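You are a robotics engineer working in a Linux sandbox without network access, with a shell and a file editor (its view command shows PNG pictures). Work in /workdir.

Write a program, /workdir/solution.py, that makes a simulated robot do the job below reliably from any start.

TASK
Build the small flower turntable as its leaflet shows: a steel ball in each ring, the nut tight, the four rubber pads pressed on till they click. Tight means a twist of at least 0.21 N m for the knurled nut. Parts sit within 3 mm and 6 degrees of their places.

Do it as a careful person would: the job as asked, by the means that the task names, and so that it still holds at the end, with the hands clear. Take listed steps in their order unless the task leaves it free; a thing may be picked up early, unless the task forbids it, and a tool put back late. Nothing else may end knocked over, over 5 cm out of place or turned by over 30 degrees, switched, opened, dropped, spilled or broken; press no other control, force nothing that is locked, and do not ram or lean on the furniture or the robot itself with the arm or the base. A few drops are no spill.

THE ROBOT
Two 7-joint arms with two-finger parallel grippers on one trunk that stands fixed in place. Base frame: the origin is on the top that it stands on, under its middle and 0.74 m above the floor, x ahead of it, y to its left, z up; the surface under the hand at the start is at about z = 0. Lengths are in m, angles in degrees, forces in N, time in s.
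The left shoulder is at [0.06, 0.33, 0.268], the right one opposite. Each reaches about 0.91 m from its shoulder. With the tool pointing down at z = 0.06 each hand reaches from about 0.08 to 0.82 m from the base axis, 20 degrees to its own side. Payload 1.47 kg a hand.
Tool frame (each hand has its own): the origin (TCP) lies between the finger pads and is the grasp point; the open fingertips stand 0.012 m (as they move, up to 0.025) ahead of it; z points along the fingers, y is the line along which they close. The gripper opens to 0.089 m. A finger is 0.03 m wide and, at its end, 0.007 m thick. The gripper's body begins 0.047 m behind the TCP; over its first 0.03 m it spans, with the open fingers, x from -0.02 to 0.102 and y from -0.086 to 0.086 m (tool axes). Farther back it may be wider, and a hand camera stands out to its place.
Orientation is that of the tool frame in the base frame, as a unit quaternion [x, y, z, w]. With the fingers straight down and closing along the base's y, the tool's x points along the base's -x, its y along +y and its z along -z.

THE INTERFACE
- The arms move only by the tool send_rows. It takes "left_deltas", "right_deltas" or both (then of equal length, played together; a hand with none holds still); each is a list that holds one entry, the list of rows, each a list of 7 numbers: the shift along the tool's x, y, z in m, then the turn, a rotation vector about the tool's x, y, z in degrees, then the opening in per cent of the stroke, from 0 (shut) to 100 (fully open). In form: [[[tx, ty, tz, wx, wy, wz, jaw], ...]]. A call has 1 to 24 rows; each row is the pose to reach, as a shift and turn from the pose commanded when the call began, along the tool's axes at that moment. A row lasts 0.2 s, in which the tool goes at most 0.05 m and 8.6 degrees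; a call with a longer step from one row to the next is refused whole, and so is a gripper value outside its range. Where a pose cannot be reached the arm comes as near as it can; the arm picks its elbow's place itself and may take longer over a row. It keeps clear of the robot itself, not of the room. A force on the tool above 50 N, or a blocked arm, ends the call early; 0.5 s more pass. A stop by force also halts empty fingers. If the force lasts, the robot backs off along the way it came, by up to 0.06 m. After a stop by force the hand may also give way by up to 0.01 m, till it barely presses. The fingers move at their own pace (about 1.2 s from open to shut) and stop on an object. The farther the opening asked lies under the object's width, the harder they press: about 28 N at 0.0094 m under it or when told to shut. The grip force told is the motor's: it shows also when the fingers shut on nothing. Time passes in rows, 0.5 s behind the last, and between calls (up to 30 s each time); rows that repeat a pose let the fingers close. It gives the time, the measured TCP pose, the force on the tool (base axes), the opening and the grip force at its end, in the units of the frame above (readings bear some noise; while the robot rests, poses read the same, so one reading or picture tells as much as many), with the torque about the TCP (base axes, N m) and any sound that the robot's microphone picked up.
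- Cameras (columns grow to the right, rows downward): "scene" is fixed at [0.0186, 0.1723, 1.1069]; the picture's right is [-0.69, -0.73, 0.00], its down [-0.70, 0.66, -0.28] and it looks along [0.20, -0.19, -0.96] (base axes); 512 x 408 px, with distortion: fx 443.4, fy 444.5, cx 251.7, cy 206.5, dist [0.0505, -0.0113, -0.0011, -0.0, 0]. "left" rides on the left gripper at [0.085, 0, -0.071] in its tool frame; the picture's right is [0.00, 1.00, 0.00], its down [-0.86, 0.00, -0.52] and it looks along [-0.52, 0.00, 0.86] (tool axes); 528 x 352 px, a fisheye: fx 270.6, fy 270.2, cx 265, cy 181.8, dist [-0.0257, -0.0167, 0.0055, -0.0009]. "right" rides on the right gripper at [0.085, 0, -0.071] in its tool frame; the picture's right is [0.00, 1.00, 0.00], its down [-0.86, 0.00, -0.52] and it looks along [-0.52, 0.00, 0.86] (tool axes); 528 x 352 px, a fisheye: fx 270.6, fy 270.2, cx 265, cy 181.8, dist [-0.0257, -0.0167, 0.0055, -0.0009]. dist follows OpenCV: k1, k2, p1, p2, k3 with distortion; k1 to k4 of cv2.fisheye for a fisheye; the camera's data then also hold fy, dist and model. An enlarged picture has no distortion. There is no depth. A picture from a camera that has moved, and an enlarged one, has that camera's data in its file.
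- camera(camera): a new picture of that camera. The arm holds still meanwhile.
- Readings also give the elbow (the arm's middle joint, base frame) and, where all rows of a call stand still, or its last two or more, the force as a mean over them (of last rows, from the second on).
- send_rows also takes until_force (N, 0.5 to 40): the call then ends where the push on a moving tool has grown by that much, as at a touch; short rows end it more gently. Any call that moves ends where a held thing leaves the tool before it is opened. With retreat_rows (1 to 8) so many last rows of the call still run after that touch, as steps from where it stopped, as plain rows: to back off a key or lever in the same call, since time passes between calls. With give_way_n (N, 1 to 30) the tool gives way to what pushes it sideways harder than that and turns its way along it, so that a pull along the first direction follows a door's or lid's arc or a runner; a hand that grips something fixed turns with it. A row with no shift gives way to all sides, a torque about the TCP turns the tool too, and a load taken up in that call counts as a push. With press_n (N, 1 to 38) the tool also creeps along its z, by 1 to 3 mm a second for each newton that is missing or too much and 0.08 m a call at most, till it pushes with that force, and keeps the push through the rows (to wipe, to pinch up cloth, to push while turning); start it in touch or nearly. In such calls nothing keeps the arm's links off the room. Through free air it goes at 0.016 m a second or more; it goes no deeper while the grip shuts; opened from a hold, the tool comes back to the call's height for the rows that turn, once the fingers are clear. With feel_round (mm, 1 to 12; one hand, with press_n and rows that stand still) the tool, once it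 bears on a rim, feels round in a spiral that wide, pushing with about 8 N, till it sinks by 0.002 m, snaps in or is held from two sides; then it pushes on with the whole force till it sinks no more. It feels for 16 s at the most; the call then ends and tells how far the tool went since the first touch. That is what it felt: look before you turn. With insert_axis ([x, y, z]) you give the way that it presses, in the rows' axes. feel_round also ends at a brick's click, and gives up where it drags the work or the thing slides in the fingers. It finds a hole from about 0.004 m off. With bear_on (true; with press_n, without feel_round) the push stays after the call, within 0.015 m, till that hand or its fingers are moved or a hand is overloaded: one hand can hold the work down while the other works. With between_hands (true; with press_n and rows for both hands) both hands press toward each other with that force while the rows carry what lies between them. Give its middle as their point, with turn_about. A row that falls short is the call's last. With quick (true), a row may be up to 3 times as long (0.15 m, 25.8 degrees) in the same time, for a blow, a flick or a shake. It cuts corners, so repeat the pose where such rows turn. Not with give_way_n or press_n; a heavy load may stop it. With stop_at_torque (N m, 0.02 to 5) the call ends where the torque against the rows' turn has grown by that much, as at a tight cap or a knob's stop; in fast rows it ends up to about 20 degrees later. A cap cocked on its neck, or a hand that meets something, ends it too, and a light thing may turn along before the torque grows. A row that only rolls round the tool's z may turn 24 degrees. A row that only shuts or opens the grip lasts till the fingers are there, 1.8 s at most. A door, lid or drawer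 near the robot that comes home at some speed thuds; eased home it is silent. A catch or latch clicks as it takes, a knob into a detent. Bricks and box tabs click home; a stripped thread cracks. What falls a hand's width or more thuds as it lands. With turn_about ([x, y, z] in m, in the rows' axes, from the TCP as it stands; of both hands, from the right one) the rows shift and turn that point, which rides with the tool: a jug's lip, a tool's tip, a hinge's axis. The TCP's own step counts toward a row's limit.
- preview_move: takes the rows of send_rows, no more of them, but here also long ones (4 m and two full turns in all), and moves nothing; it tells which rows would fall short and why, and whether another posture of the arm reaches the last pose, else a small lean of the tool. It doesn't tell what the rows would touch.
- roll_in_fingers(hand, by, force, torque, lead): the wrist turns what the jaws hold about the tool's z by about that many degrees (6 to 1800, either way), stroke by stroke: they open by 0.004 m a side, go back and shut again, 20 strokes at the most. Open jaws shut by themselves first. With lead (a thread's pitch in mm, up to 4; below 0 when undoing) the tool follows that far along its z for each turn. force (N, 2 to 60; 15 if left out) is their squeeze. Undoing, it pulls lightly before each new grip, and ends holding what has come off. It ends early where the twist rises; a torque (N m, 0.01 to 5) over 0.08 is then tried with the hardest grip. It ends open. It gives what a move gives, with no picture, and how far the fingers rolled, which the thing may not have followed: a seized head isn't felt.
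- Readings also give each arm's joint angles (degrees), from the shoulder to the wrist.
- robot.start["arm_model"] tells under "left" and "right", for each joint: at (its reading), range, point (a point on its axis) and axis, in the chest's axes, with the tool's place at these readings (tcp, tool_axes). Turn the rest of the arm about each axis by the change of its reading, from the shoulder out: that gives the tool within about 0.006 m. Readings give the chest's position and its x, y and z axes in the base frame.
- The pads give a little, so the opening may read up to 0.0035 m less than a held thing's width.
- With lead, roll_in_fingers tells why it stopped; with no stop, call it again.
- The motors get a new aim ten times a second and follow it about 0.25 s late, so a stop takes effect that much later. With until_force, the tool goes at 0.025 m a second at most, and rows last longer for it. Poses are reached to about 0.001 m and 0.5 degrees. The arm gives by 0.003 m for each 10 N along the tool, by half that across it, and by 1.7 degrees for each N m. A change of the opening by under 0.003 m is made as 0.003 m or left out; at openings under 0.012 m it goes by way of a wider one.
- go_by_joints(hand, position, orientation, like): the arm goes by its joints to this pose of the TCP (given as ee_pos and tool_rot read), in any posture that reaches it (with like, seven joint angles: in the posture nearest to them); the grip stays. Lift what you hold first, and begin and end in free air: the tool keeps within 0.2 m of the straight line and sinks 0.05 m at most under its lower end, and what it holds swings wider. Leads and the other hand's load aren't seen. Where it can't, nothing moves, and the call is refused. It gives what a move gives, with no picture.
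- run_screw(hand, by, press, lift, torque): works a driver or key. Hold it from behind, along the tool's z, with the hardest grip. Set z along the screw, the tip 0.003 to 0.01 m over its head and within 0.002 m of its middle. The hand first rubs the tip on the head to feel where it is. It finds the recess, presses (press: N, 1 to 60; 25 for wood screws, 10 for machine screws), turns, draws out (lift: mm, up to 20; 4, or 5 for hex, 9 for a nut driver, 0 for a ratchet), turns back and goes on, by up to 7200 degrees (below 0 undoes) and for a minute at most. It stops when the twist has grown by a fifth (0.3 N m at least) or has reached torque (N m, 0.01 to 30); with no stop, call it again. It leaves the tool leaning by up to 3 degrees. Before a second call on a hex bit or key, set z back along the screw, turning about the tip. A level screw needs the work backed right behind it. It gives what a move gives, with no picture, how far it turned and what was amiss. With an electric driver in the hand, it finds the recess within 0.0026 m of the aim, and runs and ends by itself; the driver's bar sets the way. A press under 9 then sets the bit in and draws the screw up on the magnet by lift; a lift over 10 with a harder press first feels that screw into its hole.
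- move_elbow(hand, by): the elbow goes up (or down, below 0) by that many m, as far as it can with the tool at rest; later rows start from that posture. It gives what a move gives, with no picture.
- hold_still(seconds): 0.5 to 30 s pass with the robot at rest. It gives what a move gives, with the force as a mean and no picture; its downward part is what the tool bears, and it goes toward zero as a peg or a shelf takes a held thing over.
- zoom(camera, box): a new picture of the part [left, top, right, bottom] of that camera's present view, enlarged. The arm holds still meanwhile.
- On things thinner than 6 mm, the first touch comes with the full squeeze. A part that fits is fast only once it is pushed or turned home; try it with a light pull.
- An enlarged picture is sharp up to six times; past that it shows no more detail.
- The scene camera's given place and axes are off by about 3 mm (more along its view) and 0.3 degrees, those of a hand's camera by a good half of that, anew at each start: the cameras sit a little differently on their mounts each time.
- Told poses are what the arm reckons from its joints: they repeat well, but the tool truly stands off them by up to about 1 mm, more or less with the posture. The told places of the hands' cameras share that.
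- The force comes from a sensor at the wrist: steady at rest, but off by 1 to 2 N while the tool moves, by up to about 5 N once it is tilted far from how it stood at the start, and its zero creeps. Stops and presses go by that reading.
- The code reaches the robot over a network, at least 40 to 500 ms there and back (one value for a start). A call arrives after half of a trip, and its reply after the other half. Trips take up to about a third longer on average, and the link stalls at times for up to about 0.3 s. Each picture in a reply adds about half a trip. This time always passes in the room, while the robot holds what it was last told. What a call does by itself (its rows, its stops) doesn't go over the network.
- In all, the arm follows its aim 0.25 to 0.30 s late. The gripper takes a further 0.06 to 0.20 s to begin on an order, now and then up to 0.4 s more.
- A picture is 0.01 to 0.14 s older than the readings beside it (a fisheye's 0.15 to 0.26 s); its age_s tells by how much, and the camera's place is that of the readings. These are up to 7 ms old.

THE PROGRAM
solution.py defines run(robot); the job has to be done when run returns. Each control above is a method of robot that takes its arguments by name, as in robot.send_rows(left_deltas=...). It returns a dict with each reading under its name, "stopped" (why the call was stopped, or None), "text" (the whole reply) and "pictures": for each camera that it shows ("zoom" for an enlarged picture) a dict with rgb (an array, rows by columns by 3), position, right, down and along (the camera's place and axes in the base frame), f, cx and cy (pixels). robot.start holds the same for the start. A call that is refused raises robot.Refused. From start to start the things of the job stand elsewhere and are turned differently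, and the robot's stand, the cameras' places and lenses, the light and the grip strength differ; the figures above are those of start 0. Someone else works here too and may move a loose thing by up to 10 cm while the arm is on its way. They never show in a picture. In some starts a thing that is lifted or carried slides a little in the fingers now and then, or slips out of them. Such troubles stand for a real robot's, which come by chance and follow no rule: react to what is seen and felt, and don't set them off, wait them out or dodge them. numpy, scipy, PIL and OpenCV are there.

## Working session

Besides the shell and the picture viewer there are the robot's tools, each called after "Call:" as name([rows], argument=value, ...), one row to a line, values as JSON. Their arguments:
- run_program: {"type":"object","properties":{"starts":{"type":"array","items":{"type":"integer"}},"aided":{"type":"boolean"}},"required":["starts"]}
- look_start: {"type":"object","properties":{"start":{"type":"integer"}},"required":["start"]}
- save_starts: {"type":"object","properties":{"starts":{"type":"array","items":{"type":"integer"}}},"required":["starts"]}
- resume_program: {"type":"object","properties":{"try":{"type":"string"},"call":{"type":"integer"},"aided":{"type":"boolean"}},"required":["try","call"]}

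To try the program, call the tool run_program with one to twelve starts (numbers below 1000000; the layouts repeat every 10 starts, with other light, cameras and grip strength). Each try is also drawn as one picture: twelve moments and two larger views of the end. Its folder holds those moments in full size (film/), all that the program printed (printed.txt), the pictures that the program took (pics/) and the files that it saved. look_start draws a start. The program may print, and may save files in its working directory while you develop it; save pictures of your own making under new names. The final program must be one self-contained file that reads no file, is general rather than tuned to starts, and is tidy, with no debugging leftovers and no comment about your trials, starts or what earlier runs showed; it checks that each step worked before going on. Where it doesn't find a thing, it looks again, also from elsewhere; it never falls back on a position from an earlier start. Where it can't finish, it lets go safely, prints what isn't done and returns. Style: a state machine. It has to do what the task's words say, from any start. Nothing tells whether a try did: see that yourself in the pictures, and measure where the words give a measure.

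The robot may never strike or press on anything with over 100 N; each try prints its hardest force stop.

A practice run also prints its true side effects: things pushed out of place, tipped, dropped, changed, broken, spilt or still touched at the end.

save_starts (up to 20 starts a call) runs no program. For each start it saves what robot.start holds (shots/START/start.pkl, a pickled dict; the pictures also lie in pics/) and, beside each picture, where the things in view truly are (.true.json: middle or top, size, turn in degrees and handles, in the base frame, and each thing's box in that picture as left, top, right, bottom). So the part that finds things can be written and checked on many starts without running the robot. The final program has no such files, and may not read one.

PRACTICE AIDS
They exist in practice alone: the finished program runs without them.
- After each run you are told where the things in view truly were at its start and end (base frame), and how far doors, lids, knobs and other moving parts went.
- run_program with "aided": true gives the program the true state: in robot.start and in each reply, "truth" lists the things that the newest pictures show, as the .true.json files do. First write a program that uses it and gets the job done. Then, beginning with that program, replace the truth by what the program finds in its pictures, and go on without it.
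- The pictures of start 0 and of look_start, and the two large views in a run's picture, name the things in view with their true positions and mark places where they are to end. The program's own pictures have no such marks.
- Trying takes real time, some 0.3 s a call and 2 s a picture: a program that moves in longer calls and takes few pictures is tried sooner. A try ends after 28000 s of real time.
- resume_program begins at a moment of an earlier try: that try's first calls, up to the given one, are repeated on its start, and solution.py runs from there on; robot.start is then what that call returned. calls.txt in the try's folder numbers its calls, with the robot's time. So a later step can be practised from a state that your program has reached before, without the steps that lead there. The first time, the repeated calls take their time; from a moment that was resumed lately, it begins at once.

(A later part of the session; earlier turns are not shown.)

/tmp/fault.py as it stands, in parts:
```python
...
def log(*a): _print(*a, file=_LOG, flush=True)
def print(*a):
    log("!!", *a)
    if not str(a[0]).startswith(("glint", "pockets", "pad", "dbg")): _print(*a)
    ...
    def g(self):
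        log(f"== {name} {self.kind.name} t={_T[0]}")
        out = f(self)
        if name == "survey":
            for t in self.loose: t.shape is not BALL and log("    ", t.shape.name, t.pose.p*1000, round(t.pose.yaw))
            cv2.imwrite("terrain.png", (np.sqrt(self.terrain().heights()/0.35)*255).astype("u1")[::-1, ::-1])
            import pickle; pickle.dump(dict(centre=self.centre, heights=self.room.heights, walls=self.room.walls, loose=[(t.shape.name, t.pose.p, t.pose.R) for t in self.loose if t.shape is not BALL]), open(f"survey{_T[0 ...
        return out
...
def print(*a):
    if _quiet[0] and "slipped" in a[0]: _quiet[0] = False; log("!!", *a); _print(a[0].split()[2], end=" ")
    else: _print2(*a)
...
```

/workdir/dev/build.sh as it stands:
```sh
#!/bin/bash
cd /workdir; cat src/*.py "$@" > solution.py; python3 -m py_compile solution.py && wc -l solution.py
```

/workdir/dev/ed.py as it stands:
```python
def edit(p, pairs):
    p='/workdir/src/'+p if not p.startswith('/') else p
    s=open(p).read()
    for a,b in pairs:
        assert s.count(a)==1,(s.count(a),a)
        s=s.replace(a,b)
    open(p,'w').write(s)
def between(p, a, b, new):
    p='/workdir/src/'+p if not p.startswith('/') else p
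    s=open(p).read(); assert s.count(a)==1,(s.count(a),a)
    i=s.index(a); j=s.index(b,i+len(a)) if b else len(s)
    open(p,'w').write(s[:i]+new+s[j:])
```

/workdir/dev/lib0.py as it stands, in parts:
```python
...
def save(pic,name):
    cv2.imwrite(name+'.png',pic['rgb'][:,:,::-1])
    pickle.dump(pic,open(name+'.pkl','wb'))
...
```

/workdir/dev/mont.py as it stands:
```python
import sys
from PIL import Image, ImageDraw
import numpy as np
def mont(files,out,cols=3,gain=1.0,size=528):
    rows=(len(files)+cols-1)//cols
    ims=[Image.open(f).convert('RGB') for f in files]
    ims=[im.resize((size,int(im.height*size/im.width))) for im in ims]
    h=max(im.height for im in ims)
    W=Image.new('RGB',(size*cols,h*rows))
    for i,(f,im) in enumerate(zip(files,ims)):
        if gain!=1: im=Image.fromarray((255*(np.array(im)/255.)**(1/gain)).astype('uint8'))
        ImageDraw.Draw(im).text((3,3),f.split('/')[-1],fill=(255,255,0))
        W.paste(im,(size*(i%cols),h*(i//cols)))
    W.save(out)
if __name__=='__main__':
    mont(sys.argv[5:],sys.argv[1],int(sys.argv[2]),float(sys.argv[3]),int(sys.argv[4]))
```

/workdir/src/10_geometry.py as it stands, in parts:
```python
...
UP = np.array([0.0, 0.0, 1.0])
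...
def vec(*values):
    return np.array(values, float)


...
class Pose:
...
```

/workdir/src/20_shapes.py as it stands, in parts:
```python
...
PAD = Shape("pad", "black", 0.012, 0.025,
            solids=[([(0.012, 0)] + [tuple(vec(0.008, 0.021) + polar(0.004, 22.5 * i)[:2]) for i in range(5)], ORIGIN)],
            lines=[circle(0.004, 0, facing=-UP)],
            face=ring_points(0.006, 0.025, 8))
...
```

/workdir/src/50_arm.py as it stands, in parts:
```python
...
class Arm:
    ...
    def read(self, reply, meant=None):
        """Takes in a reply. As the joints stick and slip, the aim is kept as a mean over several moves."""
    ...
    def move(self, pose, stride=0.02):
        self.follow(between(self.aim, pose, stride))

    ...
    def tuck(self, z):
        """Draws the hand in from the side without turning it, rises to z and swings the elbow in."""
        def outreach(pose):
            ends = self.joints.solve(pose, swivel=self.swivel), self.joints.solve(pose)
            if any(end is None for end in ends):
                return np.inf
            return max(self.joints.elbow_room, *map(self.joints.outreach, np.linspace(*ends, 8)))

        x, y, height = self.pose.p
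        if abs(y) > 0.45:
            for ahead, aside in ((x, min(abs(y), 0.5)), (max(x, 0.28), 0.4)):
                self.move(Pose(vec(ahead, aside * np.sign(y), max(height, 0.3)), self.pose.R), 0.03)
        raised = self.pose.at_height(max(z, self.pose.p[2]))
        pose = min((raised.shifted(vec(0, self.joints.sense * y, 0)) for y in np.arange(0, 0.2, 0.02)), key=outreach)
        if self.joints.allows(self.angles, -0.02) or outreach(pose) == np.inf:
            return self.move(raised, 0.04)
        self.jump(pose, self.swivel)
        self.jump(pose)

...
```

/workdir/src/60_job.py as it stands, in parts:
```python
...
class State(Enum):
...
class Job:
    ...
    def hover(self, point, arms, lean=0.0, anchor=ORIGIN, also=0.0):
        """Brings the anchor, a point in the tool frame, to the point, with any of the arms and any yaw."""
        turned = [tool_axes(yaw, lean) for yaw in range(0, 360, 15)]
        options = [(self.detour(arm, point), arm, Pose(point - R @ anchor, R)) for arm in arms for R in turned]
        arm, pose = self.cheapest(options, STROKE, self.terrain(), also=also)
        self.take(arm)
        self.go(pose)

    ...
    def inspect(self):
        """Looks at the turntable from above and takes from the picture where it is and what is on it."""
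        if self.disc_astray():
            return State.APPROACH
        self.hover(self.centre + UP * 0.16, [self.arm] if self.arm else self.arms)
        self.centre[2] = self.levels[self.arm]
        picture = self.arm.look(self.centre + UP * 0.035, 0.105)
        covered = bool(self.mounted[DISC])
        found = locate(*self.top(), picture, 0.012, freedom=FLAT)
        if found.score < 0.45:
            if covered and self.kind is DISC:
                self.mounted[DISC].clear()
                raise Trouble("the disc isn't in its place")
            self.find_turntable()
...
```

```bash
cd /workdir; python3 dev/mont.py /tmp/m.png 3 1.3 500 shots/44/pics/000_scene.png shots/44/pics/000_right.png $(ls runs/040_start44/pics/*right.png | sed -n 4p)
```

```text
(no output)
```

View /tmp/m.png

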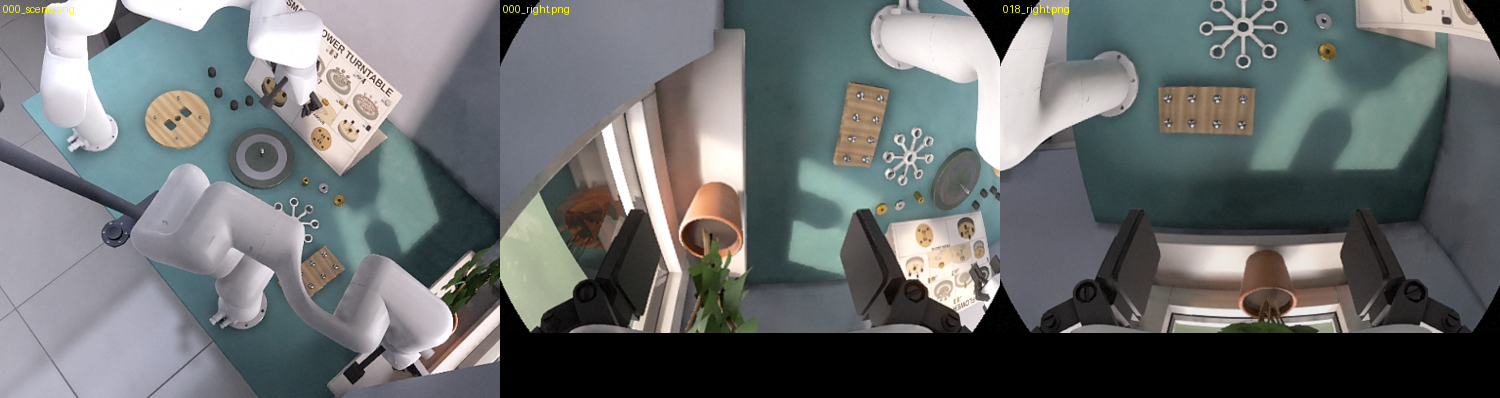

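```bash
cd /workdir; python3 - <<'E'
exec(open('dev/ed.py').read())
edit('50_arm.py',[("""        if abs(y) > 0.45:
""","""        if abs(y) > 0.55:       # that far out it is over the window sill, and may be behind what stands there
            height = max(height, z)
            self.move(Pose(vec(x - 0.03, y, height), self.pose.R))
        if abs(y) > 0.45:
""")])
E
f=runs/040_start40/log.txt; l=$(grep -n "didn't close" $f | head -1 | cut -d: -f1); sed -n "$((l-13)),$((l+3))p" $f | cut -c1-165 | sed -E 's/ sw=.*out=\S+//';  sed -n "$((l+4)),$((l+75))p" $f | grep -v "^ *[0-9.]* [lr] " | grep -v "score 0.[0-4]" | cut -c1-110; for s in 43 48; do f=runs/040_start$s/log.txt; grep -B5 -A1 "finds no way" $f | cut -c1-120| sed -E 's/ F=\[[^]]*\]//'; done
```

```text
    fit#120 pad score 1.00 at [275.76 181.47  48.13] moved [ 0.13  0.36 -0.33] yaw 0.0 tilt 0.0
    fit#121 pad score 1.00 at [194.75 135.48  47.03] moved [ 0.08  0.8  -1.44] yaw 0.0 tilt 0.0
    fit#122 pad score 0.15 at [240.6   53.89  48.43] moved [-0.49  0.18 -0.03] yaw 0.0 tilt 0.0
    fit#123 pad score 0.23 at [321.8  100.27  48.59] moved [-0.26  0.14  0.12] yaw 0.0 tilt 0.0
== approach pad t=775.1
   779.2 l send_ n=13  p=[442.3 328.4  92.2] gap=36.0 F=[-0.2, -0.3, 0.0]  
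    fit#124 pad score 1.00 at [445.53 328.5    0.15] moved [0.23 0.   0.15] yaw 0.0 tilt 0.0
    fit#125 pad score 0.62 at [445.51 328.04  22.94] moved [-0.02 -0.47 -2.21] yaw 0.0 tilt 180.0
== pick pad t=779.2
   780.7 l send_ n=3  p=[445.3 328.7  53.1] gap=36.0 F=[-0.3, -0.4, 0.2]  
   784.5 l send_ n=17 {'until_force': 3.0} p=[445.7 328.4  24.6] gap=36.0 F=[0.0, -0.2, 0.8] stopped in row 17 (left hand): TOUCH; t
   785.3 l send_ n=1  p=[444.6 329.   32.3] gap=36.0 F=[0.0, -0.4, 0.0]  
   786.5 l send_ n=1  p=[444.6 328.9  33.4] gap=13.9 F=[-0.1, -0.3, 0.1]  
!! PICK: the fingers didn't close on the pad.
== recover pad t=786.5
   787.5 l send_ n=1  p=[444.6 328.9  33.4] gap=22.1 F=[-0.1, -0.3, 0.1]  
   789.9 l send_ n=9  p=[445.  328.8 140. ] gap=22.1 F=[-0.1, -0.4, -0.1]  
== calibrate pad t=789.9
== inspect pad t=789.9
    fit#126 disc score 0.92 at [257.71 117.96  36.63] moved [-0.65  0.55  0.16] yaw 29.6 tilt 0.0
    fit#127 pad score 0.53 at [275.61 181.73  48.52] moved [0.35 0.15 0.06] yaw 0.0 tilt 0.0
    fit#128 pad score 1.00 at [194.17 136.2   47.25] moved [ 0.08  0.69 -1.22] yaw 0.0 tilt 0.0
== approach pad t=793.8
    fit#131 pad score 1.00 at [539.65 338.73  -0.45] moved [-0.25  0.43 -0.45] yaw 0.0 tilt 0.0
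    fit#132 pad score 0.61 at [540.05 338.49  22.33] moved [ 0.4  -0.24 -2.22] yaw 0.0 tilt 180.0
== pick pad t=799.6
== mount pad t=809.4
    fit#133 pad score 0.57 at [240.81  54.5   89.  ] moved [ 0.42 -0.02 -0.06] yaw -59.8 tilt 0.1
    fit#134 pad score 0.50 at [240.47  54.83  88.51] moved [0.08 0.31 1.45] yaw -59.8 tilt 0.1
    fit#135 pad score 0.53 at [239.98  54.97  88.18] moved [-0.41  0.45  3.12] yaw -59.8 tilt 0.1
    fit#138 pin score 0.77 at [240.44  54.49  59.46] moved [0.28 0.16 0.  ] yaw 0.0 tilt 0.0
== inspect pad t=823.5
    fit#139 disc score 0.89 at [258.17 117.37  36.66] moved [ 0.46 -0.59  0.2 ] yaw 30.0 tilt 0.0
    fit#140 pad score 1.00 at [275.63 181.53  48.32] moved [ 0.35  0.42 -0.15] yaw 0.0 tilt 0.0
    fit#141 pad score 1.00 at [193.85 135.49  47.49] moved [-0.58  1.01 -0.97] yaw 0.0 tilt 0.0
    fit#142 pad score 1.00 at [240.39  54.07  48.3 ] moved [-0.67  0.44 -0.16] yaw 0.0 tilt 0.0
== press pad t=825.6
== inspect pad t=833.7
    fit#144 disc score 0.95 at [257.46 118.    36.33] moved [-0.71  0.63 -0.13] yaw 32.1 tilt 0.0
    fit#145 pad score 1.00 at [272.45 182.73  48.02] moved [ 0.27  0.39 -0.45] yaw 0.0 tilt 0.0
    fit#146 pad score 1.00 at [192.58 133.46  47.22] moved [-0.54  0.74 -1.24] yaw 0.0 tilt 0.0
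    fit#147 pad score 1.00 at [242.56  53.84  46.7 ] moved [-0.18  0.18 -1.76] yaw 0.0 tilt 0.0
== approach pad t=835.5
== inspect bush t=141.8
   143.5 r send_ n=5  p=[243.8  64.4 160.7] gap=26.0 sw=-16 q4,7=[131, 138] out=0.385  
    fit#16 base score 0.86 at [244.07  65.66   0.63] moved [ 0.6   1.09 -0.08] yaw 0.0 tilt 0.0
    fit#17 bush score 0.76 at [244.05  65.19  20.36] moved [-0.02 -0.47 -0.36] yaw 0.0 tilt 0.0
== approach cage t=143.5
!! APPROACH: the right arm finds no way.
== recover cage t=143.5
--
    fit#20 cage score 0.09 at [241.45  63.04  20.74] moved [1.35 1.36 0.03] yaw -22.8 tilt 0.0
    fit#21 cage score 0.09 at [241.45  63.04  20.74] moved [1.35 1.36 0.03] yaw -22.8 tilt 0.0
    fit#22 cage score 0.12 at [244.28  65.2   20.63] moved [ 0.18 -0.49 -0.08] yaw 0.6 tilt 0.0
    fit#23 cage score 0.13 at [244.29  65.55  20.34] moved [ 0.19 -0.14 -0.37] yaw 1.0 tilt 0.0
== approach cage t=146.1
!! APPROACH: the right arm finds no way.
== recover cage t=146.1
    glint 0.78 at [181.02 114.24  20.71]
    glint 0.77 at [209.07  77.89  20.71]
    glint 0.77 at [254.62  72.02  20.71]
    glint 0.75 at [290.98 100.07  20.71]
== approach disc t=430.5
!! APPROACH: the right arm finds no way.
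== recover disc t=430.5
--
    fit#87 ball score 0.65 at [254.92  72.62  20.55] moved [ 0.33  0.72 -0.16] yaw 0.0 tilt 0.0
    glint 0.74 at [290.97  99.94  20.71]
    fit#88 ball score 0.78 at [291.07 100.81  20.79] moved [-0.6   0.88  0.08] yaw 0.0 tilt 0.0
    glint 0.69 at [291.07 100.81  20.79]
== approach disc t=433.8
!! APPROACH: the right arm finds no way.
== recover disc t=433.8
```

```bash
cd /workdir; python3 dev/mont.py /tmp/m.png 3 1.2 400 runs/040_start40/f127_pad.jpg runs/040_start40/f140_pad.jpg runs/040_start40/f133_pad.jpg; python3 - <<'E'
import glob,re,collections
S=collections.defaultdict(list)
for f in sorted(glob.glob('/workdir/runs/0[34][0-9]_*/log.txt')):
    for b in open(f).read().split('== '):
        if b.startswith('inspect pad'):
            S['pad']+=[float(m) for m in re.findall(r'fit#\d+ pad score (\S+)',b)]
        if b.startswith('inspect ball') or b.startswith('inspect disc'):
            S['ball']+=[float(m) for m in re.findall(r'glint (\S+)',b)]
import numpy as np
for k,v in S.items(): print(k,len(v),np.histogram(v,np.arange(0,1.11,0.1))[0])
E
```

```text
ball 3885 [1392   14    0    1   37  146  419  655  840  345   36]
pad 1020 [ 97 299 103   7   3   1   0   0   0   8 502]
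```

View /tmp/m.png

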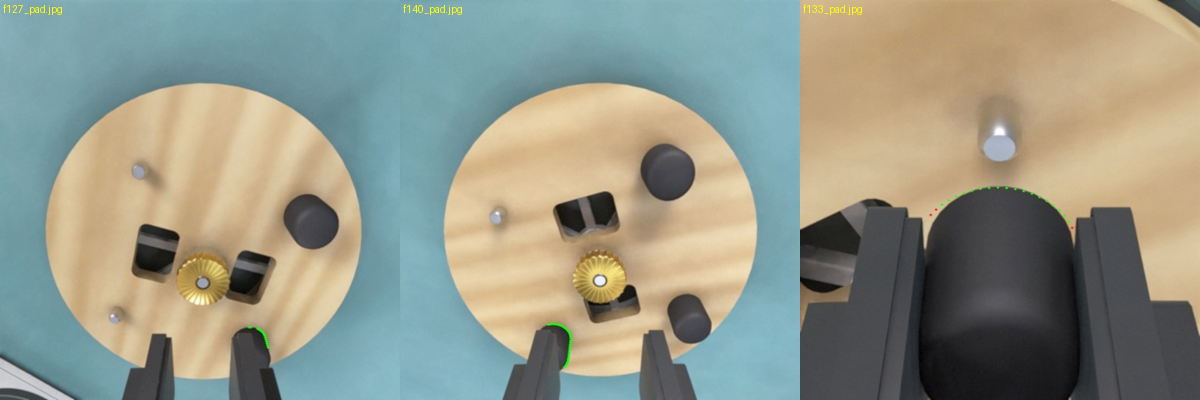

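```bash
cd /workdir; python3 - <<'E'
exec(open('dev/ed.py').read())
edit('60_job.py',[("""        self.hover(self.centre + UP * 0.16, [self.arm] if self.arm else self.arms)
""","""        height = 0.21 if self.kind is PAD else 0.16     # from lower down the fingers would hide the tall pads
        self.hover(self.centre + UP * height, [self.arm] if self.arm else self.arms)
""")])
E
cat dev/log.py > /tmp/sv.py; cat >> /tmp/sv.py <<'E'
_sv = Job.survey
def _s(self):
    _sv(self); self.undone = lambda: []; return State.FINISHED
Job.survey = _s
E
dev/build.sh /tmp/sv.py
```

```text
1862 solution.py
```

Call:
run_program(starts=[44,27])

```text
start 44: the program ran to its end; ended at 38 s after 23 calls; force stops 0; side effects: none; picture: runs/042_start44/film.png
truly, at the start (base frame, m): green spindle base middle [0.372, -0.048, 0.035], turned -85.0 degrees; brass bush middle [0.415, -0.186, 0.015], turned -83.0 degrees; ball cage middle [0.31, -0.25, 0.005], turned -90.0 degrees; steel ball middle [0.184, -0.368, 0.019], turned -93.0 degrees; steel ball middle [0.226, -0.37, 0.019], turned -93.0 degrees; steel ball middle [0.268, -0.372, 0.019], turned -93.0 degrees; steel ball middle [0.31, -0.374, 0.019], turned -93.0 degrees; steel ball middle [0.182, -0.41, 0.019], turned -93.0 degrees; steel ball middle [0.224, -0.412, 0.019], turned -93.0 degrees; steel ball middle [0.266, -0.414, 0.019], turned -93.0 degrees; steel ball middle [0.308, -0.416, 0.019], turned -93.0 degrees; plywood disc middle [0.268, 0.209, 0.012], turned -85.0 degrees; thick washer middle [0.445, -0.231, 0.004], turned -74.0 degrees; knurled nut middle [0.45, -0.287, 0.006], turned -112.0 degrees; rubber pad middle [0.423, 0.135, 0.013], turned -79.0 degrees; rubber pad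 middle [0.415, 0.199, 0.013], turned -103.0 degrees
truly, at the end (base frame, m): green spindle base middle [0.372, -0.048, 0.035], turned -85.0 degrees; brass bush middle [0.415, -0.186, 0.015], turned -83.0 degrees; ball cage middle [0.31, -0.25, 0.005], turned -90.0 degrees; steel ball middle [0.184, -0.368, 0.019], turned -93.0 degrees; steel ball middle [0.226, -0.37, 0.019], turned -93.0 degrees; steel ball middle [0.268, -0.372, 0.019], turned -93.0 degrees; steel ball middle [0.31, -0.374, 0.019], turned -93.0 degrees; steel ball middle [0.182, -0.41, 0.019], turned -93.0 degrees; steel ball middle [0.224, -0.412, 0.019], turned -93.0 degrees; steel ball middle [0.266, -0.414, 0.019], turned -93.0 degrees; steel ball middle [0.308, -0.416, 0.019], turned -93.0 degrees; plywood disc middle [0.268, 0.209, 0.012], turned -85.0 degrees; thick washer middle [0.445, -0.231, 0.004], turned -74.0 degrees; knurled nut middle [0.45, -0.287, 0.006], turned -112.0 degrees; rubber pad middle [0.423, 0.135, 0.013], turned -79.0 degrees; rubber pad middle [0.415, 0.199, 0.013], turned -103.0 degrees
The turntable is built.

start 27: the program ran to its end; ended at 31 s after 23 calls; force stops 0; side effects: none; picture: runs/042_start27/film.png
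truly, at the start (base frame, m): green spindle base middle [0.337, -0.051, 0.035], turned -89.0 degrees; brass bush middle [0.464, -0.084, 0.015], turned -116.0 degrees; ball cage middle [0.213, -0.251, 0.005], turned -99.0 degrees; steel ball middle [0.247, -0.383, 0.019], turned -101.0 degrees; steel ball middle [0.288, -0.391, 0.019], turned -101.0 degrees; steel ball middle [0.33, -0.4, 0.019], turned -101.0 degrees; steel ball middle [0.371, -0.408, 0.019], turned -101.0 degrees; steel ball middle [0.239, -0.424, 0.019], turned -101.0 degrees; steel ball middle [0.28, -0.433, 0.019], turned -101.0 degrees; steel ball middle [0.321, -0.441, 0.019], turned -101.0 degrees; steel ball middle [0.362, -0.449, 0.019], turned -101.0 degrees; plywood disc middle [0.3, 0.204, 0.012], turned -88.0 degrees; thick washer middle [0.397, -0.199, 0.004], turned -105.0 degrees; knurled nut middle [0.441, -0.323, 0.006], turned -121.0 degrees; rubber pad middle [0.472, 0.057, 0.013], turned -100.0 degrees; rubber pad middle [0.454, 0.188, 0.013], turned -128.0 degrees
truly, at the end (base frame, m): green spindle base middle [0.337, -0.051, 0.035], turned -89.0 degrees; brass bush middle [0.464, -0.084, 0.015], turned -116.0 degrees; ball cage middle [0.213, -0.251, 0.005], turned -99.0 degrees; steel ball middle [0.247, -0.383, 0.019], turned -101.0 degrees; steel ball middle [0.288, -0.391, 0.019], turned -101.0 degrees; steel ball middle [0.33, -0.4, 0.019], turned -101.0 degrees; steel ball middle [0.371, -0.408, 0.019], turned -101.0 degrees; steel ball middle [0.239, -0.424, 0.019], turned -101.0 degrees; steel ball middle [0.28, -0.433, 0.019], turned -101.0 degrees; steel ball middle [0.321, -0.441, 0.019], turned -101.0 degrees; steel ball middle [0.362, -0.449, 0.019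], turned -101.0 degrees; plywood disc middle [0.3, 0.204, 0.012], turned -88.0 degrees; thick washer middle [0.397, -0.199, 0.004], turned -105.0 degrees; knurled nut middle [0.441, -0.323, 0.006], turned -121.0 degrees; rubber pad middle [0.472, 0.057, 0.013], turned -100.0 degrees; rubber pad middle [0.454, 0.188, 0.013], turned -128.0 degrees
The turntable is built.
```

```bash
cd /workdir; python3 - <<'E'
from PIL import Image
import glob,json
fs=sorted(glob.glob('/workdir/runs/042_start44/film/*.png')); g=sorted(glob.glob('/workdir/runs/040_start44/film/*.png'))
print([f.split('/')[-1] for f in fs])
ims=[Image.open(f).convert('RGB') for f in (fs[0],fs[9],g[1])]
W=Image.new('RGB',(1140,420))
for k,i in enumerate(ims):
    w,h=i.size; W.paste(i.crop((int(w*.6),int(h*.58),int(w*.89),h)).resize((370,420),Image.BICUBIC),(380*k,0))
W.save('/tmp/m.png')
E
```

```text
['00_0s.png', '01_6s.png', '02_6s.png', '03_13s.png', '04_19s.png', '05_19s.png', '06_25s.png', '07_25s.png', '08_30s.png', '09_37s.png', '10_37s.png', '11_38s.png']
```

View /tmp/m.png

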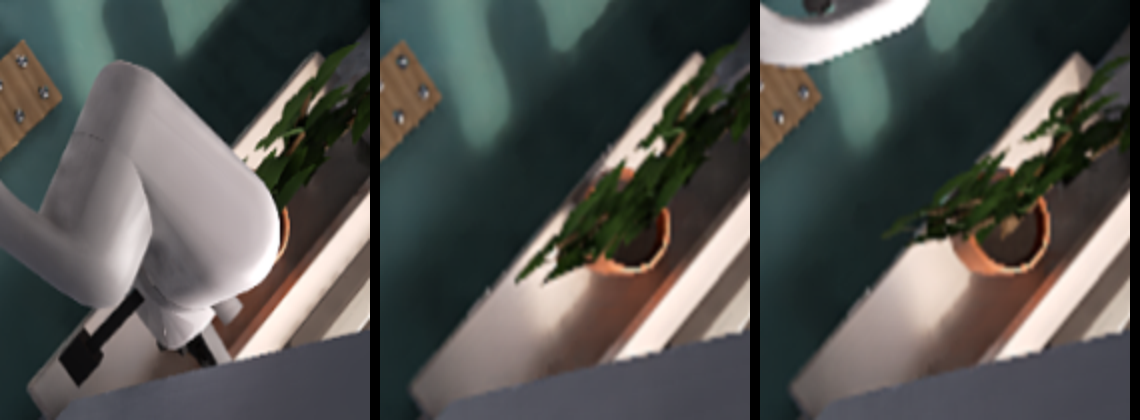

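```bash
cd /workdir; dev/build.sh dev/log.py; grep -A3 "== inspect" runs/040_start41/log.txt | grep -E "(base|disc) score" | awk '{print $2,$6,$7,$8}' | tr '\n' ';' | cut -c1-900
```

```text
1858 solution.py
base [243.18 13.35 0.91];base [243.17 11.88 0.75];base [243.22 13.11 1.24];base [239.07 15.5 0.94];base [239.22 15.07 0.9;base [238.97 15.55 0.99];base [239.22 15.27 0.84];base [239.01 15.35 0.85];base [239.66 15.73 1.09];base [239.16 15.1 0.75];base [239.35 15.28 0.88];base [239.32 15.42 0.86];disc [239.24 16.47 36.93];disc [239.2 15.83 37.15];disc [238.9 15.65 36.89];disc [238.78 15.54 36.86];disc [238.84 15.69 36.99];disc [238.35 15.38 37.04];disc [238.73 15.81 37.09];disc [239.03 15.02 37.14];disc [237.93 15.23 37.11];disc [238.23 14.91 37.04];disc [238.45 16.15 36.65];disc [238.8 15.74 36.89];disc [238.13 16.59 36.65];
```

Call:
run_program(starts=[50,51,52,53,54,55,56,57,58,59])

```text
start 50: the program ran to its end; ended at 900 s after 443 calls; force stops 0; side effects: none; picture: runs/043_start50/film.png
truly, at the start (base frame, m): green spindle base middle [0.258, 0.118, 0.035], turned -81.0 degrees; brass bush middle [0.428, 0.004, 0.015], turned -106.0 degrees; ball cage middle [0.259, -0.103, 0.005], turned -79.0 degrees; steel ball middle [0.149, -0.256, 0.019], turned -95.0 degrees; steel ball middle [0.191, -0.26, 0.019], turned -95.0 degrees; steel ball middle [0.233, -0.263, 0.019], turned -95.0 degrees; steel ball middle [0.275, -0.267, 0.019], turned -95.0 degrees; steel ball middle [0.146, -0.298, 0.019], turned -95.0 degrees; steel ball middle [0.188, -0.302, 0.019], turned -95.0 degrees; steel ball middle [0.229, -0.305, 0.019], turned -95.0 degrees; steel ball middle [0.271, -0.309, 0.019], turned -95.0 degrees; plywood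 disc middle [0.265, 0.382, 0.012], turned -100.0 degrees; thick washer middle [0.422, -0.065, 0.004], turned -100.0 degrees; knurled nut middle [0.429, -0.149, 0.006], turned -58.0 degrees; rubber pad middle [0.402, 0.201, 0.013], turned -77.0 degrees; rubber pad middle [0.446, 0.329, 0.013], turned -95.0 degrees
truly, at the end (base frame, m): green spindle base middle [0.257, 0.117, 0.035], turned -80.0 degrees; brass bush middle [0.257, 0.117, 0.034], turned 31.0 degrees; ball cage middle [0.258, 0.118, 0.025], turned -59.0 degrees; plywood disc middle [0.257, 0.117, 0.047], turned -150.0 degrees; thick washer middle [0.257, 0.117, 0.053], turned -90.0 degrees; knurled nut middle [0.257, 0.117, 0.063], turned -30.0 degrees; rubber pad middle [0.321, 0.1, 0.061], turned -86.0 degrees; rubber pad middle [0.24, 0.054, 0.061], turned -152.0 degrees; rubber pad middle [0.193, 0.134, 0.061], turned -161.0 degrees; rubber pad middle [0.274, 0.181, 0.061], turned -106.0 degrees; potted bay middle [0.294, -0.497, 0.253], turned 0.0 degrees; bay pot middle [0.3, -0.508, 0.138], turned 0.0 degrees
The turntable is built.

start 51: the program ran to its end; ended at 1149 s after 465 calls; force stops 0; side effects: none; picture: runs/043_start51/film.png
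truly, at the start (base frame, m): green spindle base middle [0.243, 0.013, 0.035], turned -86.0 degrees; brass bush middle [0.4, -0.14, 0.015], turned -107.0 degrees; ball cage middle [0.204, -0.203, 0.005], turned -87.0 degrees; steel ball middle [0.243, -0.326, 0.019], turned -118.0 degrees; steel ball middle [0.281, -0.346, 0.019], turned -118.0 degrees; steel ball middle [0.318, -0.365, 0.019], turned -118.0 degrees; steel ball middle [0.355, -0.384, 0.019], turned -118.0 degrees; steel ball middle [0.224, -0.363, 0.019], turned -118.0 degrees; steel ball middle [0.261, -0.383, 0.019], turned -118.0 degrees; steel ball middle [0.298, -0.402, 0.019], turned -118.0 degrees; steel ball middle [0.336, -0.422, 0.019], turned -118.0 degrees; plywood disc middle [0.23, 0.264, 0.012], turned -93.0 degrees; thick washer middle [0.329, -0.164, 0.004], turned -106.0 degrees; knurled nut middle [0.437, -0.228, 0.006], turned -65.0 degrees; rubber pad middle [0.385, 0.173, 0.013], turned -68.0 degrees; rubber pad middle [0.402, 0.236, 0.013], turned -91.0 degrees
truly, at the end (base frame, m): green spindle base middle [0.209, 0.056, 0.035], turned -89.0 degrees; ball cage middle [0.209, 0.056, 0.025], turned -75.0 degrees; plywood disc middle [0.208, 0.056, 0.047], turned -73.0 degrees; thick washer middle [0.208, 0.057, 0.053], turned 72.0 degrees; knurled nut middle [0.209, 0.056, 0.063], turned -11.0 degrees; rubber pad middle [0.177, -0.002, 0.061], turned -99.0 degrees; rubber pad middle [0.15, 0.087, 0.061], turned 45.0 degrees; rubber pad middle [0.239, 0.114, 0.061], turned -91.0 degrees; rubber pad middle [0.266, 0.025, 0.061], turned -159.0 degrees; potted bay middle [0.294, -0.597, 0.253], turned 0.0 degrees
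CALIBRATE: the turntable has been moved.
The turntable is built.

start 52: the program ran to its end; ended at 1011 s after 427 calls; force stops 0; side effects: none; picture: runs/043_start52/film.png
truly, at the start (base frame, m): green spindle base middle [0.311, -0.052, 0.035], turned -88.0 degrees; brass bush middle [0.478, -0.138, 0.015], turned -96.0 degrees; ball cage middle [0.3, -0.25, 0.005], turned -86.0 degrees; steel ball middle [0.295, -0.376, 0.019], turned -130.0 degrees; steel ball middle [0.327, -0.402, 0.019], turned -130.0 degrees; steel ball middle [0.36, -0.429, 0.019], turned -130.0 degrees; steel ball middle [0.392, -0.456, 0.019], turned -130.0 degrees; steel ball middle [0.268, -0.408, 0.019], turned -130.0 degrees; steel ball middle [0.3, -0.435, 0.019], turned -130.0 degrees; steel ball middle [0.333, -0.462, 0.019], turned -130.0 degrees; steel ball middle [0.365, -0.488, 0.019], turned -130.0 degrees; plywood disc middle [0.301, 0.227, 0.012], turned -104.0 degrees; thick washer middle [0.478, -0.179, 0.004], turned -91.0 degrees; knurled nut middle [0.482, -0.303, 0.006], turned -106.0 degrees; rubber pad middle [0.464, 0.024, 0.013], turned -112.0 degrees; rubber pad middle [0.48, 0.189, 0.013], turned -91.0 degrees
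truly, at the end (base frame, m): green spindle base middle [0.31, -0.051, 0.035], turned -87.0 degrees; ball cage middle [0.311, -0.052, 0.025], turned -59.0 degrees; plywood disc middle [0.31, -0.052, 0.047], turned -150.0 degrees; thick washer middle [0.311, -0.052, 0.053], turned -72.0 degrees; knurled nut middle [0.31, -0.051, 0.063], turned -91.0 degrees; rubber pad middle [0.292, -0.115, 0.061], turned -127.0 degrees; rubber pad middle [0.374, -0.069, 0.061], turned -121.0 degrees; rubber pad middle [0.328, 0.012, 0.061], turned -145.0 degrees; rubber pad middle [0.246, -0.034, 0.061], turned -141.0 degrees; potted bay middle [0.344, -0.647, 0.253], turned 0.0 degrees
The turntable is built.

start 53: the program ran to its end; ended at 953 s after 435 calls; force stops 0; side effects: none; picture: runs/043_start53/film.png
truly, at the start (base frame, m): green spindle base middle [0.244, 0.066, 0.035], turned -98.0 degrees; brass bush middle [0.389, -0.062, 0.015], turned -69.0 degrees; ball cage middle [0.159, -0.139, 0.005], turned -82.0 degrees; steel ball middle [0.209, -0.354, 0.019], turned -61.0 degrees; steel ball middle [0.245, -0.334, 0.019], turned -61.0 degrees; steel ball middle [0.282, -0.313, 0.019], turned -61.0 degrees; steel ball middle [0.319, -0.293, 0.019], turned -61.0 degrees; steel ball middle [0.229, -0.391, 0.019], turned -61.0 degrees; steel ball middle [0.266, -0.371, 0.019], turned -61.0 degrees; steel ball middle [0.302, -0.35, 0.019], turned -61.0 degrees; steel ball middle [0.339, -0.33, 0.019], turned -61.0 degrees; plywood disc middle [0.234, 0.31, 0.012], turned -85.0 degrees; thick washer middle [0.329, -0.2, 0.004], turned -79.0 degrees; knurled nut middle [0.383, -0.193, 0.006], turned -65.0 degrees; rubber pad middle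 [0.454, 0.203, 0.013], turned -66.0 degrees; rubber pad middle [0.379, 0.225, 0.013], turned -126.0 degrees
truly, at the end (base frame, m): green spindle base middle [0.243, 0.065, 0.035], turned -98.0 degrees; brass bush middle [0.244, 0.065, 0.034], turned -24.0 degrees; ball cage middle [0.244, 0.066, 0.025], turned -73.0 degrees; plywood disc middle [0.243, 0.066, 0.047], turned -115.0 degrees; thick washer middle [0.243, 0.066, 0.053], turned -34.0 degrees; knurled nut middle [0.243, 0.065, 0.063], turned -40.0 degrees; rubber pad middle [0.18, 0.043, 0.061], turned -111.0 degrees; rubber pad middle [0.305, 0.088, 0.061], turned -150.0 degrees; rubber pad middle [0.22, 0.128, 0.061], turned -165.0 degrees; rubber pad middle [0.265, 0.004, 0.061], turned -116.0 degrees; potted bay middle [0.294, -0.547, 0.253], turned 0.0 degrees; bay pot middle [0.3, -0.558, 0.138], turned 0.0 degrees
The turntable is built.

start 54: the program ran to its end; ended at 1091 s after 442 calls; force stops 0; side effects: none; picture: runs/043_start54/film.png
truly, at the start (base frame, m): green spindle base middle [0.372, -0.048, 0.035], turned -85.0 degrees; brass bush middle [0.415, -0.186, 0.015], turned -83.0 degrees; ball cage middle [0.31, -0.25, 0.005], turned -90.0 degrees; steel ball middle [0.184, -0.368, 0.019], turned -93.0 degrees; steel ball middle [0.226, -0.37, 0.019], turned -93.0 degrees; steel ball middle [0.268, -0.372, 0.019], turned -93.0 degrees; steel ball middle [0.31, -0.374, 0.019], turned -93.0 degrees; steel ball middle [0.182, -0.41, 0.019], turned -93.0 degrees; steel ball middle [0.224, -0.412, 0.019], turned -93.0 degrees; steel ball middle [0.266, -0.414, 0.019], turned -93.0 degrees; steel ball middle [0.308, -0.416, 0.019], turned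 -93.0 degrees; plywood disc middle [0.268, 0.209, 0.012], turned -85.0 degrees; thick washer middle [0.445, -0.231, 0.004], turned -74.0 degrees; knurled nut middle [0.45, -0.287, 0.006], turned -112.0 degrees; rubber pad middle [0.423, 0.135, 0.013], turned -79.0 degrees; rubber pad middle [0.415, 0.199, 0.013], turned -103.0 degrees
truly, at the end (base frame, m): green spindle base middle [0.371, -0.049, 0.035], turned -85.0 degrees; ball cage middle [0.372, -0.048, 0.025], turned -70.0 degrees; plywood disc middle [0.37, -0.048, 0.047], turned -114.0 degrees; thick washer middle [0.371, -0.049, 0.053], turned 118.0 degrees; knurled nut middle [0.371, -0.049, 0.063], turned -144.0 degrees; rubber pad middle [0.394, -0.11, 0.061], turned -102.0 degrees; rubber pad middle [0.309, -0.071, 0.061], turned -140.0 degrees; rubber pad middle [0.347, 0.014, 0.061], turned -85.0 degrees; rubber pad middle [0.432, -0.025, 0.061], turned -91.0 degrees; potted bay middle [0.344, -0.647, 0.253], turned 0.0 degrees
PICK: the fingers didn't get down beside the cage.
The cage isn't where it was; looking for it.
The turntable is built.

start 55: the program ran to its end; ended at 897 s after 438 calls; force stops 0; side effects: none; picture: runs/043_start55/film.png
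truly, at the start (base frame, m): green spindle base middle [0.367, -0.041, 0.035], turned -81.0 degrees; brass bush middle [0.458, -0.18, 0.015], turned -90.0 degrees; ball cage middle [0.237, -0.248, 0.005], turned -84.0 degrees; steel ball middle [0.315, -0.386, 0.019], turned -90.0 degrees; steel ball middle [0.357, -0.386, 0.019], turned -90.0 degrees; steel ball middle [0.399, -0.385, 0.019], turned -90.0 degrees; steel ball middle [0.441, -0.385, 0.019], turned -90.0 degrees; steel ball middle [0.315, -0.428, 0.019], turned -90.0 degrees; steel ball middle [0.357, -0.428, 0.019], turned -90.0 degrees; steel ball middle [0.399, -0.427, 0.019], turned -90.0 degrees; steel ball middle [0.441, -0.427, 0.019], turned -90.0 degrees; plywood disc middle [0.314, 0.212, 0.012], turned -83.0 degrees; thick washer middle [0.381, -0.292, 0.004], turned -98.0 degrees; knurled nut middle [0.501, -0.287, 0.006], turned -99.0 degrees; rubber pad middle [0.459, 0.106, 0.013], turned -95.0 degrees; rubber pad middle [0.457, 0.177, 0.013], turned -77.0 degrees
truly, at the end (base frame, m): green spindle base middle [0.367, -0.041, 0.035], turned -81.0 degrees; ball cage middle [0.368, -0.042, 0.025], turned -59.0 degrees; plywood disc middle [0.367, -0.042, 0.047], turned -104.0 degrees; thick washer middle [0.367, -0.041, 0.053], turned -162.0 degrees; knurled nut middle [0.367, -0.041, 0.063], turned -157.0 degrees; rubber pad middle [0.333, 0.015, 0.061], turned -110.0 degrees; rubber pad middle [0.401, -0.098, 0.061], turned -106.0 degrees; rubber pad middle [0.423, -0.008, 0.061], turned -115.0 degrees; rubber pad middle [0.31, -0.076, 0.061], turned -171.0 degrees; potted bay middle [0.344, -0.647, 0.253], turned 0.0 degrees
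The bush isn't where it was; looking for it.
The turntable is built.

start 56: the program ran to its end; ended at 850 s after 426 calls; force stops 0; side effects: none; picture: runs/043_start56/film.png
truly, at the start (base frame, m): green spindle base middle [0.289, -0.042, 0.035], turned -91.0 degrees; brass bush middle [0.431, -0.156, 0.015], turned -82.0 degrees; ball cage middle [0.289, -0.255, 0.005], turned -87.0 degrees; steel ball middle [0.259, -0.452, 0.019], turned -56.0 degrees; steel ball middle [0.294, -0.429, 0.019], turned -56.0 degrees; steel ball middle [0.329, -0.406, 0.019], turned -56.0 degrees; steel ball middle [0.364, -0.383, 0.019], turned -56.0 degrees; steel ball middle [0.282, -0.487, 0.019], turned -56.0 degrees; steel ball middle [0.317, -0.464, 0.019], turned -56.0 degrees; steel ball middle [0.352, -0.441, 0.019], turned -56.0 degrees; steel ball middle [0.387, -0.418, 0.019], turned -56.0 degrees; plywood disc middle [0.275, 0.192, 0.012], turned -73.0 degrees; thick washer middle [0.417, -0.215, 0.004], turned -75.0 degrees; knurled nut middle [0.462, -0.284, 0.006], turned -75.0 degrees; rubber pad middle [0.459, 0.096, 0.013], turned -51.0 degrees; rubber pad middle [0.521, 0.179, 0.013], turned -65.0 degrees
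truly, at the end (base frame, m): green spindle base middle [0.289, -0.043, 0.035], turned -91.0 degrees; ball cage middle [0.29, -0.044, 0.025], turned -60.0 degrees; plywood disc middle [0.288, -0.043, 0.047], turned -104.0 degrees; thick washer middle [0.288, -0.043, 0.053], turned -45.0 degrees; knurled nut middle [0.289, -0.043, 0.063], turned -169.0 degrees; rubber pad middle [0.254, 0.014, 0.061], turned -67.0 degrees; rubber pad middle [0.345, -0.009, 0.061], turned -110.0 degrees; rubber pad middle [0.232, -0.077, 0.061], turned -170.0 degrees; rubber pad middle [0.323, -0.099, 0.061], turned -157.0 degrees; potted bay middle [0.344, -0.647, 0.253], turned 0.0 degrees
The turntable is built.

start 57: the program ran to its end; ended at 913 s after 428 calls; force stops 0; side effects: none; picture: runs/043_start57/film.png
truly, at the start (base frame, m): green spindle base middle [0.337, -0.051, 0.035], turned -89.0 degrees; brass bush middle [0.464, -0.084, 0.015], turned -116.0 degrees; ball cage middle [0.213, -0.251, 0.005], turned -99.0 degrees; steel ball middle [0.247, -0.383, 0.019], turned -101.0 degrees; steel ball middle [0.288, -0.391, 0.019], turned -101.0 degrees; steel ball middle [0.33, -0.4, 0.019], turned -101.0 degrees; steel ball middle [0.371, -0.408, 0.019], turned -101.0 degrees; steel ball middle [0.239, -0.424, 0.019], turned -101.0 degrees; steel ball middle [0.28, -0.433, 0.019], turned -101.0 degrees; steel ball middle [0.321, -0.441, 0.019], turned -101.0 degrees; steel ball middle [0.362, -0.449, 0.019], turned -101.0 degrees; plywood disc middle [0.3, 0.204, 0.012], turned -88.0 degrees; thick washer middle [0.397, -0.199, 0.004], turned -105.0 degrees; knurled nut middle [0.441, -0.323, 0.006], turned -121.0 degrees;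 rubber pad middle [0.472, 0.057, 0.013], turned -100.0 degrees; rubber pad middle [0.454, 0.188, 0.013], turned -128.0 degrees
truly, at the end (base frame, m): green spindle base middle [0.336, -0.051, 0.035], turned -89.0 degrees; brass bush middle [0.336, -0.051, 0.035], turned -95.0 degrees; ball cage middle [0.336, -0.051, 0.025], turned -75.0 degrees; plywood disc middle [0.335, -0.051, 0.047], turned -122.0 degrees; thick washer middle [0.336, -0.05, 0.053], turned -64.0 degrees; knurled nut middle [0.336, -0.051, 0.063], turned -84.0 degrees; rubber pad middle [0.351, -0.115, 0.061], turned -102.0 degrees; rubber pad middle [0.271, -0.066, 0.061], turned -174.0 degrees; rubber pad middle [0.4, -0.035, 0.061], turned -157.0 degrees; rubber pad middle [0.32, 0.013, 0.061], turned 180.0 degrees; potted bay middle [0.344, -0.647, 0.253], turned 0.0 degrees
The turntable is built.

start 58: the program ran to its end; ended at 855 s after 422 calls; force stops 0; side effects: none; picture: runs/043_start58/film.png
truly, at the start (base frame, m): green spindle base middle [0.24, 0.13, 0.035], turned -93.0 degrees; brass bush middle [0.428, -0.002, 0.015], turned -87.0 degrees; ball cage middle [0.228, -0.09, 0.005], turned -86.0 degrees; steel ball middle [0.254, -0.252, 0.019], turned -74.0 degrees; steel ball middle [0.294, -0.24, 0.019], turned -74.0 degrees; steel ball middle [0.334, -0.229, 0.019], turned -74.0 degrees; steel ball middle [0.374, -0.217, 0.019], turned -74.0 degrees; steel ball middle [0.265, -0.293, 0.019], turned -74.0 degrees; steel ball middle [0.306, -0.281, 0.019], turned -74.0 degrees; steel ball middle [0.346, -0.269, 0.019], turned -74.0 degrees; steel ball middle [0.386, -0.257, 0.019], turned -74.0 degrees; plywood disc middle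 [0.28, 0.356, 0.012], turned -93.0 degrees; thick washer middle [0.347, -0.052, 0.004], turned -115.0 degrees; knurled nut middle [0.41, -0.131, 0.006], turned -94.0 degrees; rubber pad middle [0.389, 0.207, 0.013], turned -98.0 degrees; rubber pad middle [0.428, 0.328, 0.013], turned -76.0 degrees
truly, at the end (base frame, m): green spindle base middle [0.239, 0.13, 0.035], turned -93.0 degrees; brass bush middle [0.239, 0.13, 0.035], turned 44.0 degrees; ball cage middle [0.24, 0.13, 0.025], turned -76.0 degrees; plywood disc middle [0.238, 0.13, 0.047], turned -76.0 degrees; thick washer middle [0.24, 0.13, 0.053], turned -85.0 degrees; knurled nut middle [0.239, 0.13, 0.063], turned -65.0 degrees; rubber pad middle [0.272, 0.187, 0.061], turned -109.0 degrees; rubber pad middle [0.205, 0.073, 0.061], turned -136.0 degrees; rubber pad middle [0.182, 0.164, 0.061], turned -148.0 degrees; rubber pad middle [0.295, 0.096, 0.061], turned -119.0 degrees; potted bay middle [0.294, -0.497, 0.253], turned 0.0 degrees; bay pot middle [0.3, -0.508, 0.138], turned 0.0 degrees
The turntable is built.

start 59: the program ran to its end; ended at 901 s after 412 calls; force stops 0; side effects: none; picture: runs/043_start59/film.png
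truly, at the start (base frame, m): green spindle base middle [0.247, 0.072, 0.035], turned -91.0 degrees; brass bush middle [0.385, -0.069, 0.015], turned -122.0 degrees; ball cage middle [0.149, -0.12, 0.005], turned -96.0 degrees; steel ball middle [0.306, -0.273, 0.019], turned -127.0 degrees; steel ball middle [0.34, -0.298, 0.019], turned -127.0 degrees; steel ball middle [0.373, -0.323, 0.019], turned -127.0 degrees; steel ball middle [0.407, -0.348, 0.019], turned -127.0 degrees; steel ball middle [0.281, -0.306, 0.019], turned -127.0 degrees; steel ball middle [0.315, -0.332, 0.019], turned -127.0 degrees; steel ball middle [0.348, -0.357, 0.019], turned -127.0 degrees; steel ball middle [0.382, -0.382, 0.019], turned -127.0 degrees; plywood disc middle [0.248, 0.289, 0.012], turned -93.0 degrees; thick washer middle [0.339, -0.114, 0.004], turned -80.0 degrees; knurled nut middle [0.428, -0.181, 0.006], turned -93.0 degrees; rubber pad middle [0.408, 0.205, 0.013], turned -67.0 degrees; rubber pad middle [0.439, 0.28, 0.013], turned -116.0 degrees
truly, at the end (base frame, m): green spindle base middle [0.247, 0.071, 0.035], turned -91.0 degrees; brass bush middle [0.247, 0.071, 0.034], turned -95.0 degrees; ball cage middle [0.247, 0.071, 0.025], turned -104.0 degrees; plywood disc middle [0.246, 0.072, 0.047], turned -104.0 degrees; thick washer middle [0.247, 0.071, 0.053], turned -50.0 degrees; knurled nut middle [0.247, 0.071, 0.063], turned -96.0 degrees; rubber pad middle [0.212, 0.128, 0.061], turned -93.0 degrees; rubber pad middle [0.189, 0.038, 0.061], turned -86.0 degrees; rubber pad middle [0.303, 0.105, 0.061], turned -146.0 degrees; rubber pad middle [0.28, 0.015, 0.061], turned -171.0 degrees; potted bay middle [0.294, -0.547, 0.253], turned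 0.0 degrees; bay pot middle [0.3, -0.558, 0.138], turned 0.0 degrees
The turntable is built.
```

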